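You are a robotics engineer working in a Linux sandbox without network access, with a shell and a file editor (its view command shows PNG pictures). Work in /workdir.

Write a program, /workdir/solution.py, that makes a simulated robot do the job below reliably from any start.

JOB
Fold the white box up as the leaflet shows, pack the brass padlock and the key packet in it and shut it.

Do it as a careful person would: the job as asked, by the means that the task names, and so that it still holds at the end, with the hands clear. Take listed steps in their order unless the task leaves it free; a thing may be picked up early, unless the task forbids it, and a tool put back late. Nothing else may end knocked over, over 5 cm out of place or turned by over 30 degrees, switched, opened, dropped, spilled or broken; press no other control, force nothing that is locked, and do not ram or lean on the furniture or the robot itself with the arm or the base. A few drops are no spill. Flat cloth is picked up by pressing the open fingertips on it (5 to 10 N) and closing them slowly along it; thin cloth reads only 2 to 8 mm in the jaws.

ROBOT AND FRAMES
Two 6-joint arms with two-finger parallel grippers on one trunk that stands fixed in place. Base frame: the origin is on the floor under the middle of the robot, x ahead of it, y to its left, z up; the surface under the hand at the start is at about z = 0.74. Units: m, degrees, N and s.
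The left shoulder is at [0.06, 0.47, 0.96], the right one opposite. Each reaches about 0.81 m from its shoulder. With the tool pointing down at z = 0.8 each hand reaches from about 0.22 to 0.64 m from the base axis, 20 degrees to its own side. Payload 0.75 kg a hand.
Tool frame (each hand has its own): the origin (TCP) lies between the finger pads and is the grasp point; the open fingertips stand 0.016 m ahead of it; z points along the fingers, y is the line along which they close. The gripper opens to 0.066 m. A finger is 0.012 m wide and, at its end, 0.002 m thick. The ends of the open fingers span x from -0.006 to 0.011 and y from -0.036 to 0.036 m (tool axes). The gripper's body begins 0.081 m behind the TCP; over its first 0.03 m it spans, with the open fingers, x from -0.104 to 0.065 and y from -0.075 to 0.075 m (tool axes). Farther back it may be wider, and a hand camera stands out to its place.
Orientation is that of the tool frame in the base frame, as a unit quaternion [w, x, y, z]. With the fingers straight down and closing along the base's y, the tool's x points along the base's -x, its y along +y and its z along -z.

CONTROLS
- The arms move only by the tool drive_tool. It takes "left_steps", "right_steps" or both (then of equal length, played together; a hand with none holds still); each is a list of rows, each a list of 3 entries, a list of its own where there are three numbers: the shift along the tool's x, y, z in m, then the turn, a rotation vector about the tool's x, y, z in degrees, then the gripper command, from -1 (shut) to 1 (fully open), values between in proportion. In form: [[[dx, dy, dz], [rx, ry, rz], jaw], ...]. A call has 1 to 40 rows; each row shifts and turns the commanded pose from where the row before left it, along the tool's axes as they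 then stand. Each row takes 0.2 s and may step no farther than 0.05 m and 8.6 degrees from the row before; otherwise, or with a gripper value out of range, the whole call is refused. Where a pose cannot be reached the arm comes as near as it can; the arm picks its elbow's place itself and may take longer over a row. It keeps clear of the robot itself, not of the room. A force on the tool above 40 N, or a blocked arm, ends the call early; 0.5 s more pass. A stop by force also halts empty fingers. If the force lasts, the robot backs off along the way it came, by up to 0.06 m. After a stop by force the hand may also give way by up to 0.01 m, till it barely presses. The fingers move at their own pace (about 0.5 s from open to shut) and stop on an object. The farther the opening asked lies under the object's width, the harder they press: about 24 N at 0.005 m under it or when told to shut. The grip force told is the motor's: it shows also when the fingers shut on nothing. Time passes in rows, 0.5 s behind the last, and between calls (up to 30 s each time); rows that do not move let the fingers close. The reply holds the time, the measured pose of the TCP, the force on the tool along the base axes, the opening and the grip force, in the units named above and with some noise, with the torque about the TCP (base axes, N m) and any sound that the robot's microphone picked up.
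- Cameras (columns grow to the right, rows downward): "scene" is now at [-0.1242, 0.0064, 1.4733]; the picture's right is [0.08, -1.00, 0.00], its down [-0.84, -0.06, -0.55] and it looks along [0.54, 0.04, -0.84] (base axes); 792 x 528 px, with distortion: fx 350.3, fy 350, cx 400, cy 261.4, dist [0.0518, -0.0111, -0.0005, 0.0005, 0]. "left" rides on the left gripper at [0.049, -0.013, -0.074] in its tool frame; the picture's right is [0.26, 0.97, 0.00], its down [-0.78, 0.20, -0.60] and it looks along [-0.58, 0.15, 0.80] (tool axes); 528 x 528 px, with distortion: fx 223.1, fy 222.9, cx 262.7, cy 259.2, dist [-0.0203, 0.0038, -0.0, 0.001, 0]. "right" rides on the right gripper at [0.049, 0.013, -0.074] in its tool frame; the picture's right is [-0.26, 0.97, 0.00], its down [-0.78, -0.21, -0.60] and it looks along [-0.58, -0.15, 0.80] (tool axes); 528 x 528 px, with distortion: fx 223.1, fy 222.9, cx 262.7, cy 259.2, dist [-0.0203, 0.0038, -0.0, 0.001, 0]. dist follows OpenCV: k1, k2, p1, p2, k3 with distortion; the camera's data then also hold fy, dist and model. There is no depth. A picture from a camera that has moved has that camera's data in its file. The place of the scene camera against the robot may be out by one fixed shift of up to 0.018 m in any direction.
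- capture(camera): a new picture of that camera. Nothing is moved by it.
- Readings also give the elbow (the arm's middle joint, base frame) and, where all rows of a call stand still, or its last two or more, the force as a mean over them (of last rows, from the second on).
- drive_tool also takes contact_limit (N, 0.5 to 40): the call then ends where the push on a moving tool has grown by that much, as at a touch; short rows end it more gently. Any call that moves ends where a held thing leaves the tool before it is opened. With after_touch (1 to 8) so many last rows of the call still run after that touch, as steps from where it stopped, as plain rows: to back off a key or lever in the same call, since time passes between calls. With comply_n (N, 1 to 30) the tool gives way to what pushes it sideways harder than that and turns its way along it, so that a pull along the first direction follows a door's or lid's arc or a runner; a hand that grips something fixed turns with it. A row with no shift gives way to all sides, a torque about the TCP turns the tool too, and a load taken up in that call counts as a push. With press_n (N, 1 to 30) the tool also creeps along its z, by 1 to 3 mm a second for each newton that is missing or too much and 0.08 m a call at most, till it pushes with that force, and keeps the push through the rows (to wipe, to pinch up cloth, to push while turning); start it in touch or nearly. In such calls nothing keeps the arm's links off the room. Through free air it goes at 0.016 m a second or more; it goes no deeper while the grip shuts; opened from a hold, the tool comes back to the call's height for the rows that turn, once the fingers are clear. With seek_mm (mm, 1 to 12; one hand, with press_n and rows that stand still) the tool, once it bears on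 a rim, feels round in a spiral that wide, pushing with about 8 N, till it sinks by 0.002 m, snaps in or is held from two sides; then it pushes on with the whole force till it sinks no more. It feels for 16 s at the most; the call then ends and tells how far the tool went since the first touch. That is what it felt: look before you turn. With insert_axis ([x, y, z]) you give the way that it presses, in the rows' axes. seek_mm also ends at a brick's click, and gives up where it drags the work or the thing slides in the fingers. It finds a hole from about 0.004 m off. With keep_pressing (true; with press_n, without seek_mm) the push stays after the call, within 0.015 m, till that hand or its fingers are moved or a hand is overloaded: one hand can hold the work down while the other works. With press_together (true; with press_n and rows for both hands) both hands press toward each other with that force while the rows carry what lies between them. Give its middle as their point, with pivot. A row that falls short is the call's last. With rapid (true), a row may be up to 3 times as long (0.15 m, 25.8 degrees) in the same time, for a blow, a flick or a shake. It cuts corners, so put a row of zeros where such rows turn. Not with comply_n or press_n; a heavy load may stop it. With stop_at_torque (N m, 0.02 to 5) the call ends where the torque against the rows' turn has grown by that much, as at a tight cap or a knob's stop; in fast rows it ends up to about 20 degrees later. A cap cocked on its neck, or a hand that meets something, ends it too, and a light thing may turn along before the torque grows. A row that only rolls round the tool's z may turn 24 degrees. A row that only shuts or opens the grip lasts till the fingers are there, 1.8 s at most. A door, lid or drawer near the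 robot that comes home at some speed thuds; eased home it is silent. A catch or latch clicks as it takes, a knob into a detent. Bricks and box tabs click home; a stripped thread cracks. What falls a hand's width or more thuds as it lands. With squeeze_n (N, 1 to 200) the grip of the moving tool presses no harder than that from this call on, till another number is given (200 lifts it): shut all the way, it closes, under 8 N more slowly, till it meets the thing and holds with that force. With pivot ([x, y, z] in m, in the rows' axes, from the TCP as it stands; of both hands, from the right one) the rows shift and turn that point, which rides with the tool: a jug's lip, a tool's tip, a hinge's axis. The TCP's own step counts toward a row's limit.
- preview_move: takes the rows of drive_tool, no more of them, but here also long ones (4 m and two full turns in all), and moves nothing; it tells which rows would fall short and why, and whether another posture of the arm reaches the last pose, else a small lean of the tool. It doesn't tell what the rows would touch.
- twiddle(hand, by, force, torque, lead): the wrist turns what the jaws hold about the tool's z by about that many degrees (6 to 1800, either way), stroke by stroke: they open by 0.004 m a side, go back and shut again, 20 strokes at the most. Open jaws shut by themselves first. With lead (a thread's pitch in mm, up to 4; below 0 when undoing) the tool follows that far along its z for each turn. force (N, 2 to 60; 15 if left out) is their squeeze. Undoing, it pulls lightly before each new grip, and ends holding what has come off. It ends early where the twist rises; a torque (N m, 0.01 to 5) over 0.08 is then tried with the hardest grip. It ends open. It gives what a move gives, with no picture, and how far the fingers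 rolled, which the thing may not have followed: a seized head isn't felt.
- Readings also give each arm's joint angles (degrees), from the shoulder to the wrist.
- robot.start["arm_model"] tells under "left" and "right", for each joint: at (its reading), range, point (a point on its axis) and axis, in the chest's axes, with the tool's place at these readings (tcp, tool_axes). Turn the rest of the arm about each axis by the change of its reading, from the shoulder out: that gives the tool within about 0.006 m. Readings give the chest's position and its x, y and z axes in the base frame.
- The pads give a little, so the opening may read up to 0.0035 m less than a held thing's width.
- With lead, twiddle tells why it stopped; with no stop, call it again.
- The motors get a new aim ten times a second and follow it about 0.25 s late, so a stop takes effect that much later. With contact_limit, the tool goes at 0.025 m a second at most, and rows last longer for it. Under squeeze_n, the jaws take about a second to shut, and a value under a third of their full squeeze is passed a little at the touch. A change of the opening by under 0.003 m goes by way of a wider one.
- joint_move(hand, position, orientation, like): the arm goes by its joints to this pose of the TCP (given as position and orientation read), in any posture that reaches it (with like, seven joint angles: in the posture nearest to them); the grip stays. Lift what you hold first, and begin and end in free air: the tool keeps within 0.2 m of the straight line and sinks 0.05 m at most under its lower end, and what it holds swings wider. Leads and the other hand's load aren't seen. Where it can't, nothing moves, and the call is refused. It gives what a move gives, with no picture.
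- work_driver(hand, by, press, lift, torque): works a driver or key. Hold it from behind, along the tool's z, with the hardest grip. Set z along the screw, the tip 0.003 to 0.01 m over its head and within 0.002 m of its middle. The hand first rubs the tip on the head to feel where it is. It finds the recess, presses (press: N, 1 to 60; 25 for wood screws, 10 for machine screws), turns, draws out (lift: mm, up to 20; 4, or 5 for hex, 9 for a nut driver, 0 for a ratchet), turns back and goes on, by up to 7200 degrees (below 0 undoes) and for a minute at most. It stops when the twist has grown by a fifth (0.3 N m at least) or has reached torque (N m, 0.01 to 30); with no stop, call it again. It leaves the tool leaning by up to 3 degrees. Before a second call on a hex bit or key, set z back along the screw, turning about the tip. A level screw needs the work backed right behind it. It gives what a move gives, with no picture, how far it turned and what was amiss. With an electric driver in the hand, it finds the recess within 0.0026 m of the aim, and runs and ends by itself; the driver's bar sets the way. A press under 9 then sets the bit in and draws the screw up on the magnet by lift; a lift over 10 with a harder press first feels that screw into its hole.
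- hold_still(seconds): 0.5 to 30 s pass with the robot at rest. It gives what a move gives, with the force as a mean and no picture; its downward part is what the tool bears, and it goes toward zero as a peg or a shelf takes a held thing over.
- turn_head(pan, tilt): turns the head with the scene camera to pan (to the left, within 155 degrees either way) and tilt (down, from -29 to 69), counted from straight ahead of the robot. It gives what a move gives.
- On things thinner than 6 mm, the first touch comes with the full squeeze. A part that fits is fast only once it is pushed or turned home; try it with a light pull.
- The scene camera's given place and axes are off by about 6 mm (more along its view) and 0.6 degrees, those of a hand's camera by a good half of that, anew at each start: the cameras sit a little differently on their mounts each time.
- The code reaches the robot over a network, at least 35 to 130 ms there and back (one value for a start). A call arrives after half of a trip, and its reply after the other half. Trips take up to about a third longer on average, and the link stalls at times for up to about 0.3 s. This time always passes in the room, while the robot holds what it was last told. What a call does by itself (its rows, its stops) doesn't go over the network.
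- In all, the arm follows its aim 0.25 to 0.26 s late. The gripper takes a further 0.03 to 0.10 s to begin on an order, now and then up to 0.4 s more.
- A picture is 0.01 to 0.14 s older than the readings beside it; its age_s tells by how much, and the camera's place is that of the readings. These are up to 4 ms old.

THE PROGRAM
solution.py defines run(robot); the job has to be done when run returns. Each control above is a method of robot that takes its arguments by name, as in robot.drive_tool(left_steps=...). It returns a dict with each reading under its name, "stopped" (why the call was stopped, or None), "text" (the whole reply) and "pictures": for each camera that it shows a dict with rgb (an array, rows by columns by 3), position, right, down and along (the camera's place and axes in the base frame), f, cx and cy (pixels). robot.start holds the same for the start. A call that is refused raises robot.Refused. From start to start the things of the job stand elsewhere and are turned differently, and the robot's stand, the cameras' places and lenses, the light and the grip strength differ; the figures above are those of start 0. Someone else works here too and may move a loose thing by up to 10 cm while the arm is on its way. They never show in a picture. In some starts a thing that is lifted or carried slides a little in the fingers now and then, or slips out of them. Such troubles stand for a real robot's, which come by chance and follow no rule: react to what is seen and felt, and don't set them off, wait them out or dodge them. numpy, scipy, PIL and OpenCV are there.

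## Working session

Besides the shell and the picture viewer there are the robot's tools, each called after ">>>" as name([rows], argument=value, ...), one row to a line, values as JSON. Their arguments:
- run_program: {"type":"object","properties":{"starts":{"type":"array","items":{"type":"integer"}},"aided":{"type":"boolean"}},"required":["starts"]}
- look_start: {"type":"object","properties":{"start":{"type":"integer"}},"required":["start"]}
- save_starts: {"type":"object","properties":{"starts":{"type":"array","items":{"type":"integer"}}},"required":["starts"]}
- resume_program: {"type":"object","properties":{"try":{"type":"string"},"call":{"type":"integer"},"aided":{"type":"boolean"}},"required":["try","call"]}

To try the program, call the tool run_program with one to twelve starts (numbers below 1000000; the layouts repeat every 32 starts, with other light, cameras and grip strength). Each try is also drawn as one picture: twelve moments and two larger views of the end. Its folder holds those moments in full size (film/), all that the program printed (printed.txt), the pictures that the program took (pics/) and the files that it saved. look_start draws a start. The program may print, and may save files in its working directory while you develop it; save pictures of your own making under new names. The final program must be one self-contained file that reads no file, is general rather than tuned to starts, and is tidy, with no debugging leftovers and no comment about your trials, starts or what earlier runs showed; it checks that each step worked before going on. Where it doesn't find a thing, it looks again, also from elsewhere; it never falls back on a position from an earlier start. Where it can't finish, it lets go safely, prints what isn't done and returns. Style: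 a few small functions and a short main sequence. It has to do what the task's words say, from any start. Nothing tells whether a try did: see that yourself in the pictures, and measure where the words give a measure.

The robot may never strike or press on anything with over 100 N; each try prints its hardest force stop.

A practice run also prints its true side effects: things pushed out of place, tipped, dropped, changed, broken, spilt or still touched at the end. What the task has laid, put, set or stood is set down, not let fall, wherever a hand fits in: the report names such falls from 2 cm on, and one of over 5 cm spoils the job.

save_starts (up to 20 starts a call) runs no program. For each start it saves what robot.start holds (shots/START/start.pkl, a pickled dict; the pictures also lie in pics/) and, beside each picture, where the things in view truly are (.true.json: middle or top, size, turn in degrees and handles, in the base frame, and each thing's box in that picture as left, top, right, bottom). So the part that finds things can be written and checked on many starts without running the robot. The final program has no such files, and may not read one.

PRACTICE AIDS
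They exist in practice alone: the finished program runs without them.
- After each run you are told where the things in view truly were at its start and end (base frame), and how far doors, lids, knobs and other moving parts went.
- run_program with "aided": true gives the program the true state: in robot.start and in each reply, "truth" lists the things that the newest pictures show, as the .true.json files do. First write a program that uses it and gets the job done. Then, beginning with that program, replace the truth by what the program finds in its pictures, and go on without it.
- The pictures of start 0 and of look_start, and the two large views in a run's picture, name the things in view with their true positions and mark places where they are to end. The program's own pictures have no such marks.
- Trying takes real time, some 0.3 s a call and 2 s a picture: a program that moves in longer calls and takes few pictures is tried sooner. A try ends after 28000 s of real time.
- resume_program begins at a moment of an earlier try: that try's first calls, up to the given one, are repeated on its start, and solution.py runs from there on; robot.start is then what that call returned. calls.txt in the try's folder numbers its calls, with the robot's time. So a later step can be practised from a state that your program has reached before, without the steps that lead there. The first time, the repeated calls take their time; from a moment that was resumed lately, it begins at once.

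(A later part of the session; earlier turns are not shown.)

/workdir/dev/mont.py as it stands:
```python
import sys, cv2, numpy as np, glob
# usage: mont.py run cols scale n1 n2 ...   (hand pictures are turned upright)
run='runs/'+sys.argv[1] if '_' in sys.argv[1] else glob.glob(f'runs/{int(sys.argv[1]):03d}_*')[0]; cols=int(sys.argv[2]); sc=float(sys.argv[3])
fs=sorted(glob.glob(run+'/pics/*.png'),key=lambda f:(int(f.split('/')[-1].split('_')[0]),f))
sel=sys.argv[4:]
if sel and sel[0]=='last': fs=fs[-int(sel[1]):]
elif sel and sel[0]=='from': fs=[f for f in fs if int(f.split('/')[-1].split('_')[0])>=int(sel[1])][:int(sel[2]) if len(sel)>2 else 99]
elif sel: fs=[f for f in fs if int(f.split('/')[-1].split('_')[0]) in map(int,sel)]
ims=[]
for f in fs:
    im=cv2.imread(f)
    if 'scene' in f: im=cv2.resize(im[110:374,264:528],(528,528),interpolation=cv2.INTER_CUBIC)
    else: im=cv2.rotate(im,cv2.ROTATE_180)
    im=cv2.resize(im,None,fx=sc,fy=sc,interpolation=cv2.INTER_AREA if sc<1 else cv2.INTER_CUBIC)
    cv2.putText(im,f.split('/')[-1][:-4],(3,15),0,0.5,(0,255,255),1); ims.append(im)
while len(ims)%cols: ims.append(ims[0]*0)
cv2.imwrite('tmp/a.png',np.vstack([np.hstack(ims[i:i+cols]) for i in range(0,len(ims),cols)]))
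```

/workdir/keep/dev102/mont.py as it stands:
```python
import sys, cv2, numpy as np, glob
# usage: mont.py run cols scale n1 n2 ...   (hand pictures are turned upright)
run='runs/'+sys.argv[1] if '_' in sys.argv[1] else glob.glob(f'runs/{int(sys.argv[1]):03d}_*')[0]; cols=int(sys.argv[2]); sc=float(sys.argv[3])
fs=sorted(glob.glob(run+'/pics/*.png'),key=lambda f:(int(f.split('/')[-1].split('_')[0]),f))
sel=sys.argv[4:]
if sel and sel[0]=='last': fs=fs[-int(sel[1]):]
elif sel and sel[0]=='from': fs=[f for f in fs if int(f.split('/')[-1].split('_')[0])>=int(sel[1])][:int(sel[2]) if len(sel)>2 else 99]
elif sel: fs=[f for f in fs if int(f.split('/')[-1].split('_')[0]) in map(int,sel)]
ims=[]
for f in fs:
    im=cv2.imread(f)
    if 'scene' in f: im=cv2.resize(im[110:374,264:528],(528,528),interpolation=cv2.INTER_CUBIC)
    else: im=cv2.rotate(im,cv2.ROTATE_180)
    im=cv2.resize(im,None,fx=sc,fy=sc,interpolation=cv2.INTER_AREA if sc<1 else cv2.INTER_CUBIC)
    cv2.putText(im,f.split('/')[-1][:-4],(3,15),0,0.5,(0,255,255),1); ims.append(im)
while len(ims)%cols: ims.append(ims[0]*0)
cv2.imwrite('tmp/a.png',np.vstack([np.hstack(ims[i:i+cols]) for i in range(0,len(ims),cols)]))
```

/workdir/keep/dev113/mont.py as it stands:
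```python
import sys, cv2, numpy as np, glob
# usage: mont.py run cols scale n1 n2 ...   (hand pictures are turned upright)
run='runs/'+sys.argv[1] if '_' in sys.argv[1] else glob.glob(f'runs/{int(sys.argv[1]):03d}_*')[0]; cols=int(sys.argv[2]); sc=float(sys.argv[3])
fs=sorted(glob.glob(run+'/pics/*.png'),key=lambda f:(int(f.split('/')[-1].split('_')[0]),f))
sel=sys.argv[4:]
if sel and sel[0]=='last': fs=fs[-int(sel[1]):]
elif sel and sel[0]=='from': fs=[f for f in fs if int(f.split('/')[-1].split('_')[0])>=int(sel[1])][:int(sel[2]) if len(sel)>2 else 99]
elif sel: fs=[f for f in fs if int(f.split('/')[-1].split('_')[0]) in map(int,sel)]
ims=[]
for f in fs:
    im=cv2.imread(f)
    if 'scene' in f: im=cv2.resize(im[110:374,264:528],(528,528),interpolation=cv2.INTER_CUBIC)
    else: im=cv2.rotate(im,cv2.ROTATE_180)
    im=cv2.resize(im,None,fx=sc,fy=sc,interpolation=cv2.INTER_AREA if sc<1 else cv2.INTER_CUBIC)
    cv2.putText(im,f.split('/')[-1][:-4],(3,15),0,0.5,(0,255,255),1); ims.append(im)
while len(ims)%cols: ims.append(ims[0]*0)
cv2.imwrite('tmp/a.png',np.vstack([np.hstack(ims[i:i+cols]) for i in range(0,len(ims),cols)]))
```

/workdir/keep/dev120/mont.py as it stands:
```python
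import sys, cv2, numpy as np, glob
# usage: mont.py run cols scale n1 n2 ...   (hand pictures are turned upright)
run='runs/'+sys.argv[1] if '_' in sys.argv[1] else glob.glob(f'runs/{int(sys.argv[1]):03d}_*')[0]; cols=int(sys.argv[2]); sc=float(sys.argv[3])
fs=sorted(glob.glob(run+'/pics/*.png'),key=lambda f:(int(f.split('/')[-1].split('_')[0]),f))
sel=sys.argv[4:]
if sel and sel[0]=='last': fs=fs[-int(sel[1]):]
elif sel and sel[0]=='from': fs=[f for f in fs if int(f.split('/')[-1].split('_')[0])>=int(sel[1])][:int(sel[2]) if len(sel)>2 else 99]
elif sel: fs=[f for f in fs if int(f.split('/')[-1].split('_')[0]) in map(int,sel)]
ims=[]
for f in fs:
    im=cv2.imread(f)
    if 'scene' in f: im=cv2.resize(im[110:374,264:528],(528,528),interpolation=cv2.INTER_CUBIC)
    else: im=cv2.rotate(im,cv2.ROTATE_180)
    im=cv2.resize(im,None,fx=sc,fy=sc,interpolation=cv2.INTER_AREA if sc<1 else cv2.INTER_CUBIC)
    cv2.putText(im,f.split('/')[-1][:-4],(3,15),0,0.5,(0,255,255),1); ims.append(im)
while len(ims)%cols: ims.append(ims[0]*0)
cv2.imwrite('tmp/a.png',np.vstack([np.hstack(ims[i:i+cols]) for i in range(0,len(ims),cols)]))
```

View /workdir/tmp/a.png

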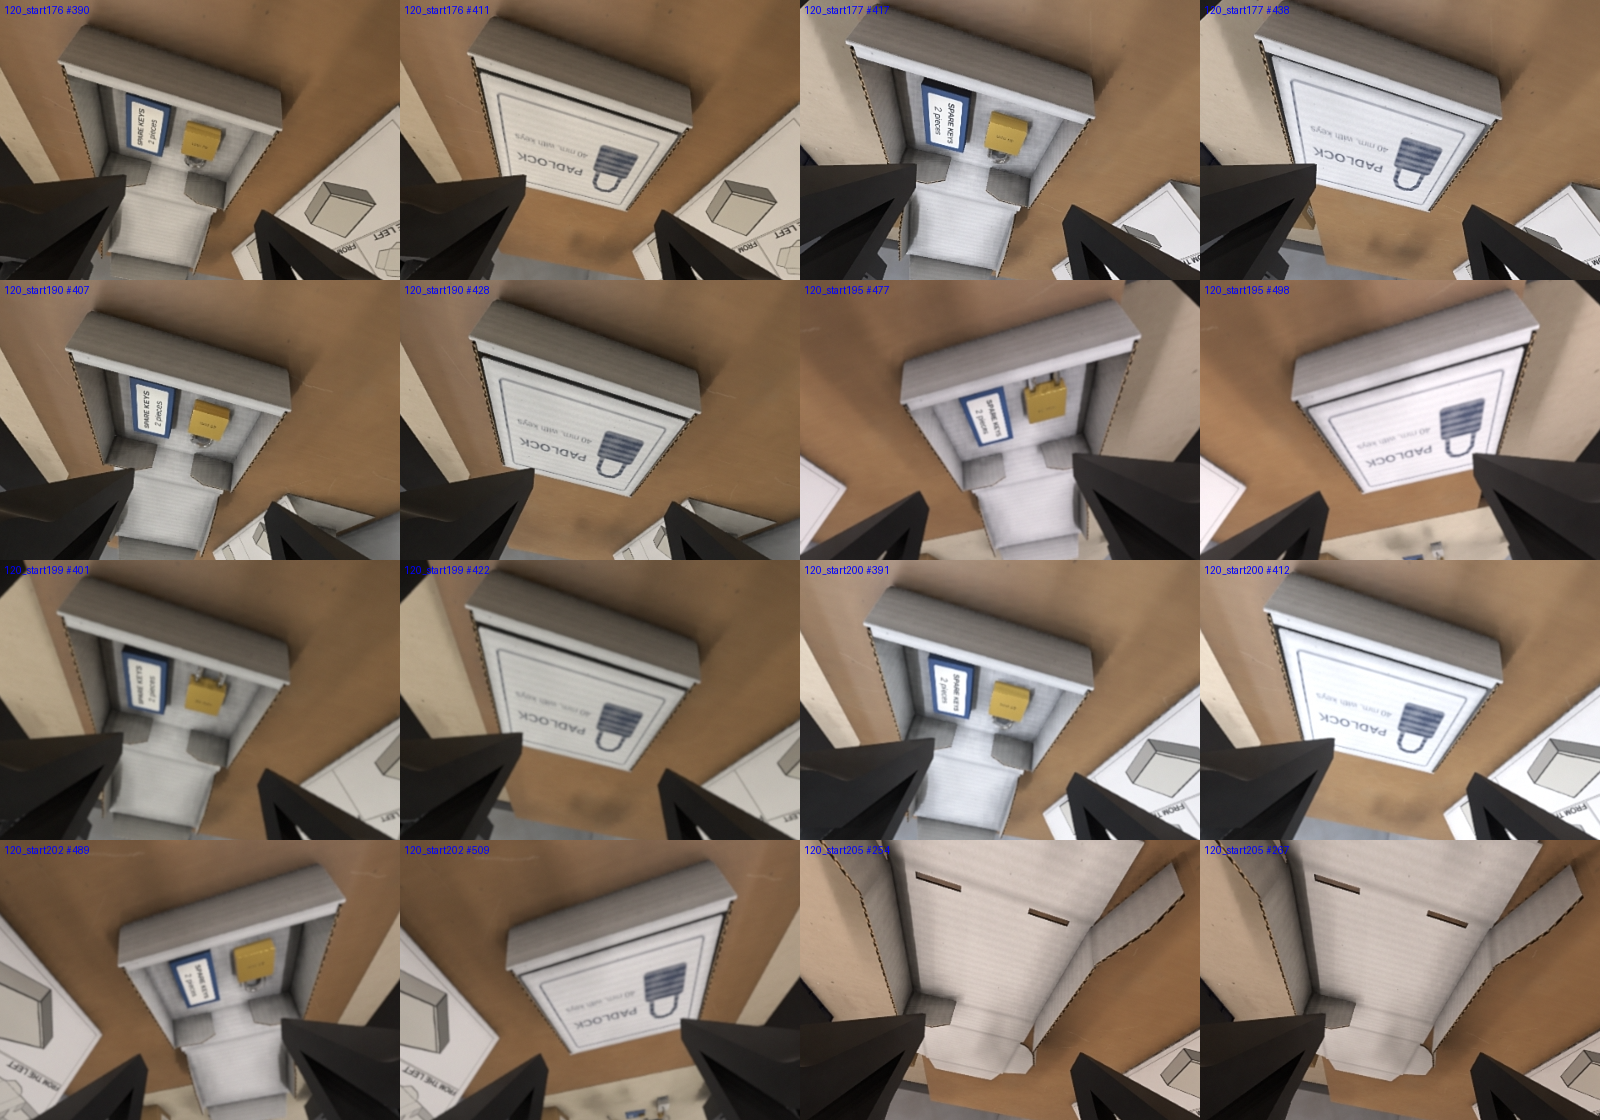

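```bash
cd /workdir; cmp solution.py keep/final120.py && echo same; grep -n "dbg\|log(" solution.py; wc -l solution.py; grep -n "open(\|np.load\|imread\|imwrite\|truth" solution.py | head; ls -d */120_start205 120_start205 2>/dev/null; python3 dev/mont.py 120_start205 4 0.75 last 12
```

```text
same
472:    redness = np.log(seen[:, 0] / seen[:, 2])
488:        red, yellow = np.moveaxis(-np.diff(np.log(rgb)), 2, 0)
1652 solution.py
runs/120_start205
```

View /workdir/tmp/a.png

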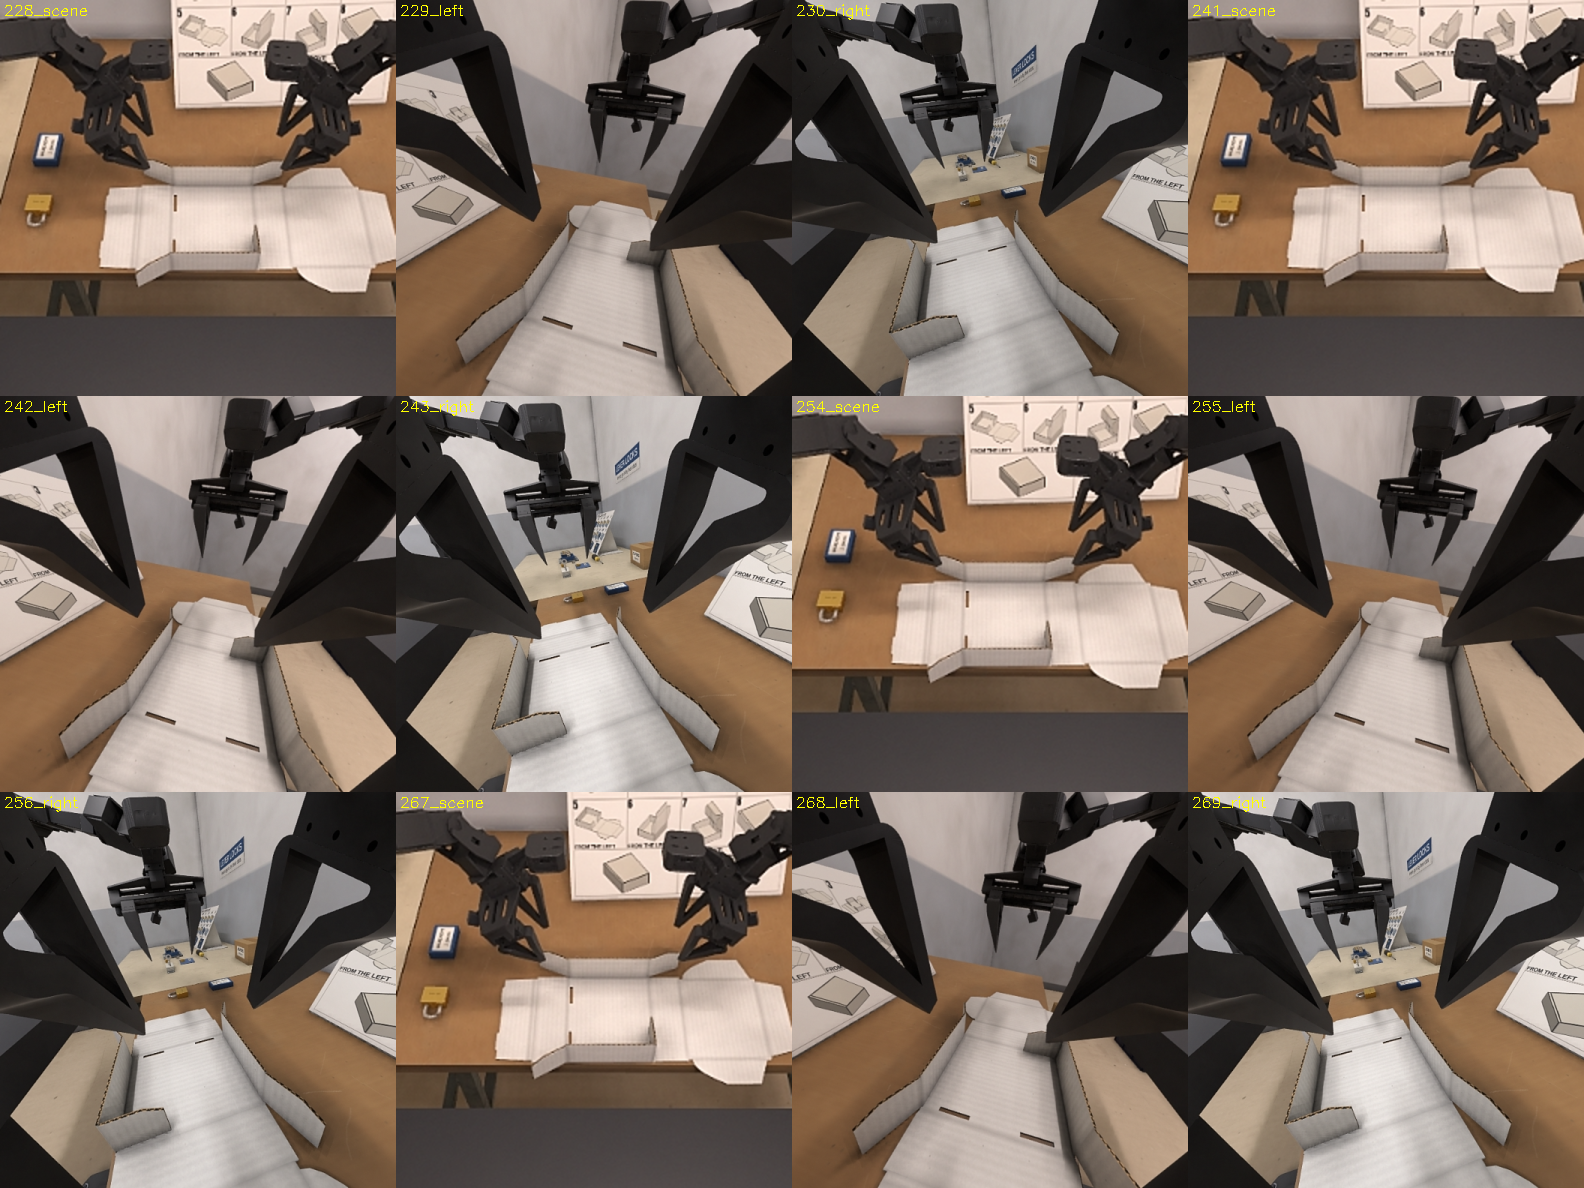

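```bash
cd /workdir; cat runs/120_start205/printed.txt | tail -20; tail -45 runs/120_start205/calls.txt | cut -c1-200; sed -n 935,1075p solution.py
```

```text
Stopped because the panel ('ear', 1, -1) would not stay folded. Not done: fold the tray, fold the lid, pack the padlock and the packet, shut the lid.
200 330.7 s capture
201 330.8 s capture
202 336.0 s drive_tool
203 337.1 s drive_tool
204 339.9 s drive_tool
205 342.8 s drive_tool
206 343.9 s hold_still
207 344.6 s joint_move
208 345.7 s hold_still
209 346.5 s joint_move
210 350.6 s drive_tool
211 350.7 s capture
212 350.8 s capture
213 350.9 s capture
214 356.1 s drive_tool
215 357.3 s drive_tool
216 360.0 s drive_tool
217 363.0 s drive_tool
218 364.0 s hold_still
219 364.8 s joint_move
220 365.9 s hold_still
221 366.6 s joint_move
222 370.8 s drive_tool
223 370.9 s capture
224 370.9 s capture
225 371.0 s capture
226 376.3 s drive_tool
227 377.4 s drive_tool
228 380.2 s drive_tool
229 383.1 s drive_tool
230 384.2 s hold_still
231 384.9 s joint_move
232 386.0 s hold_still
233 386.8 s joint_move
234 391.0 s drive_tool
235 391.0 s capture
236 391.1 s capture
237 391.2 s capture
238 393.6 s drive_tool
239 395.1 s drive_tool
240 396.2 s hold_still
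241 397.0 s joint_move
242 398.0 s hold_still
243 398.8 s joint_move
244 401.2 s drive_tool
        down = at.nudge(sum(lengths), 0)[:2]
        return beside(at, pins[0]).nudge(sum(lengths), 0)[:2] + down + at.sweep(lengths, width, np.linspace(20, top, 5))
    first, rims = 12 + 13 * len(lengths), box.tipped().rims()
    at = easiest(arm, acrosses(places, out), way, rims, [Pose(pins[0], leaning(40, 90 * arm.other.outward[1], 0))])
    pin = pinning(arm.other, pins, rims, way(at) + [way(at)[-1].shifted(-out * 0.03)])
    with held_flat(arm.other, box, pin, way(at)[0 if bend < 12 else 2]):
        if bend < 12:
            at = start_flap(arm, at, lengths, width, first)
        fold_over(arm, at, lengths, width, np.arange(top, first + 9 if bend < 12 else min(bend, 22) - 12, -8)[::-1], extra, seconds)


def raise_side(arms, box, side):
    """The right hand does this, unless the side's edge points well to the left."""
    arm = arms[int(box.x[1] * side < 0.25)]
    own = np.sign(box.y @ arm.outward)
    crease(arm, box, box.bends['side', side], [box(86.5 * side, y * own, 1.5) for y in (35, 50)], box.x * side, [53], 137, 148,
           [box(-20 * side, -y * own, 3) for y in (15, 25)], 23, 10)


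def crease_wing(arm, box, side):
    crease(arm, box, box.bends['wing', side], [box(82 * side, 224, 1.5)], box.x * side, [44.6], 119, 160,
           [box(-25 * side, y, 3) for y in (178, 184)])


def ease_flap(arm, box):
    crease(arm, box, box.bends['flap'], [box(0, 257.5, 1.5)], box.y, [44.1], 155, 54, [box(0, y, 3) for y in (140, 155)], 0, 1)


def fold_ear(arm, box, side, end):
    """While the other hand holds the side, one finger takes its ear round, and the jaws pinch it."""
    def way(flip, lean):
        R = rot(box.x, -lean * end) @ frame(-Z, -box.x * side * flip)
        return [Pose(box((86.5 - u) * side, (68.3 + v) * end, 36), R, g * MM, flip) for u, v, g in (
            (-36 - 20 * splayed, 30, 0), (-8, 36, 0), (14, 36, 24), (32, 22, 52), (38, 0, 52), (36, -18, 52), (25 + gap / 2, -32, 52), (gap - 1.5, -32, gap))]
    gap, splayed = 17.5 if box.bends['ear', side, end] < 70 else 15, box.bends['ear', side, end] < -28
    grips = [wall_grip(box, side, -12 * end, flip, lean * end * side) for flip in (1, -1) for lean in (25, 30, 35, 40)]
    poses = easiest(arm, (way(flip, lean) for flip in (1, -1) for lean in (20, 25, 30, 35)), others=grips[2:3])
    grip = easiest(arm.other, grips, lambda grip: [grip], others=poses)
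    travel((arm.other, grip), (arm, poses[0]))
    arm.other.go(*[gripped(grip)] * 3, squeeze_n=200)
    arm.go(*poses[1:-1], step=0.012)
    arm.go(poses[-1])
    arm.robot.hold_still(seconds=3)
    arm.go(*poses[-2:-6:-1], step=0.015)
    arm.other.go(grip, grip)


def sliding(arm, poses):
    """A braced move in which card slides between the jaws, so that it goes on where it is taken for a lost hold."""
    for way in (poses, poses[-1:], poses[-1:]):
        with contextlib.suppress(Slipped):
            return braced(arm, way, 0.01, 16)


def rolling(at, bend):
    """From this bend on, a finger stands the front wall up and lays the inner wall over the ears, between the jaws."""
    if bend < 20:
        poses = [at.inner((128, 14)), at.inner((122, 3)), at.inner((104, 3), push=(-3, 0))]
        poses += [at.inner(far * heading(a), -42, 1.8 * heading(a + 90) - pull * heading(a), gap) for a, far, pull, gap in (
            (15, 102, 3, 0), (30, 98, 2, 0), (50, 94, 1, 0), (70, 91, 0, 0), (88, 89, 0, 20), (106, 88, 0, 44))]
        poses += [at.inner((0, 53) + far * heading(a), roll, 4 * heading(a + 90), gap) for a, far, roll, gap in ((135, 40, -38, 56), (152, 43, -30, 52))]
    elif bend <= 80:
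        poses = [at(far * heading(bend - 14), -45) for far in (80, 42)]
        poses += [at(44 * heading(a), -45, 4 * heading(a + 90)) for a in np.linspace(bend, 88, 4)] + [at((1.5, 45), -32, (-5, -2), 56)]
    else:
        return [at((u, z), 0, gap=gap) for u, z, gap in ((8, 70, 50), (8, 50, 50), (4, 32, 45))]
    return poses + [at((1.5, z), roll, push, gap) for z, roll, push, gap in ((44, -22, (-5, -2), 47), (42, -11, (-4, -3), 43), (39, -3, (-3, -4), 43))]


def tucking(at):
    """The inner fingertip follows the inner wall's end down as the jaws shut; higher up, the pad would catch that edge."""
    return [at((1.5, z), 0, (-3, -push), gap).about(0).but(bite=bite * MM) for z, gap, push, bite in (
        (28, 43, 6, 0), (19, 38, 7, 0), (11, 33, 7, 0), (11, 33, 7, 0), (11, 33, 7, 0), (11, 22, 4, 4), (11, 10, 2, 10))]


def retucking(at, z):
    """Where the tabs jam on the floor, the jaws take the inner wall lower down and the hand helps them with a pull."""
    return [at((1.5, z), 0, push, gap).about(0).but(bite=bite * MM) for push, gap, bite in (
        *[((0, 0), 30, 0)] * 3, ((3, 1), 20, 6), *[((7, 3), 10, 10)] * 4, *[((0, 0), 10, 10)] * 2)]


def on_wall(box):
    """Poses in which the shut fingertips lie across the front wall's top, at its near end."""
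    near = -np.sign(box.x[0])
    return [Pose(box(60 * near, -60, 57), rot(box.x, -back) @ rot(box.y, lean * near) @ frame(-Z, box.x * flip))
            for lean in (25, 30, 35) for back in (5, 15, 25) for flip in (1, -1)]


def seat_tabs(arm, box):
    """The jaws, which squeeze the inner wall against the ears, slide it down while the other hand presses its top: the tabs go home.

    If they have not clicked by the end of the slide, it is made again."""
    tight, other = arm.pose.but(push=(0, 0, 0)), arm.other
    box = box.moved([*box.y[:2] * ((arm.measured().tip - box(0, -68)) @ box.y) / MM, 0])
    top = easiest(other, on_wall(box), lambda pose: [pose.but(push=-24 * Z)], others=[tight], upright=0.1)
    travel((other, top.shifted(Z * 0.015)))
    other.go(top, top.but(push=-3 * Z), step=0.006)
    free = tight.but(gap=0.024, bite=0)
    for shutting in (0, 7, 7):
        pushes = np.repeat([1, 8, 15, 20, 24], [shutting, 4, 4, 4, 4])
        with contextlib.suppress(Slipped):
            drive({arm: arm.line([tight.shifted(-Z * 0.003, push=-push * Z) for push in pushes]),
                   other: other.line([top.but(push=-max(push, 8) * Z) for push in pushes])})
        clicked = arm.clicks
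        drive({arm: arm.line([tight] * 2 + [free] * 8), other: other.line([top.but(push=-22 * Z)] * 10)})
        if clicked:
            break
    drive({arm: arm.line([free.shifted(Z * 0.06 + X * 0.025)]), other: other.line([top.but(push=-5 * Z)])})
    other.go(top, top.shifted(Z * 0.03 - X * 0.01))


def roll_front(arm, box):
    """Stand the front wall up and lock it, from wherever it has got to, while the other hand pins the floor."""
    bend, pins = box.bends['front'], [box(0, y, 3) for y in (35, 50)]
    at = easiest(arm, acrosses([box(15 * np.sign(box.x[0]), -71.6, 1.5)], -box.y, (-10, 0, 10)), lambda at: rolling(at, bend) + tucking(at),
                 others=on_wall(box)[-1:])
    poses = rolling(at, bend) + tucking(at)
    end = np.array([53.1, 6.8, 51.1]) @ sind(np.cumsum([box.bends[name] for name in ('front', 'top', 'inner')]))
    if bend < 20 and end < 22:
        crease(arm, box, atand(end, 58), [box(0, -124.7, 1.5)], -box.y, [6.8, 51.1], 170, 64, pins, 0, 0.5)
        travel((arm, poses[0]))
    else:
        hold_down(arm.other, pinning(arm.other, pins, box.rims(), poses), poses[0])
    braced(arm, poses[:max(1, len(poses) - 11)], 0.01, 16)
    for way in (poses[-11:] + poses[-1:] * 4, retucking(at, 8), retucking(at, 6)):
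        sliding(arm, way)
        if arm.opening < 0.002:
            raise Trouble('the jaws missed the front wall')
        if arm.opening < 0.012:
            return seat_tabs(arm, box)
    raise Trouble('the inner wall did not go down')


def on_flap(at, crease, slope, along=23, off=1.5, push=(0, 0)):
    """A pose with the open jaws round the lid's flap, which stands at this slope."""
    return at(crease + along * heading(slope) + off * heading(slope - 90), max(slope, 48) - 90, push, 30)


def taking(at, box):
    """Where the flap's crease is, and the poses in which the jaws come in along the flap and shut on it."""
    back, lid, flap = np.cumsum([box.bends[name] for name in ('back', 'lid', 'flap')])
```

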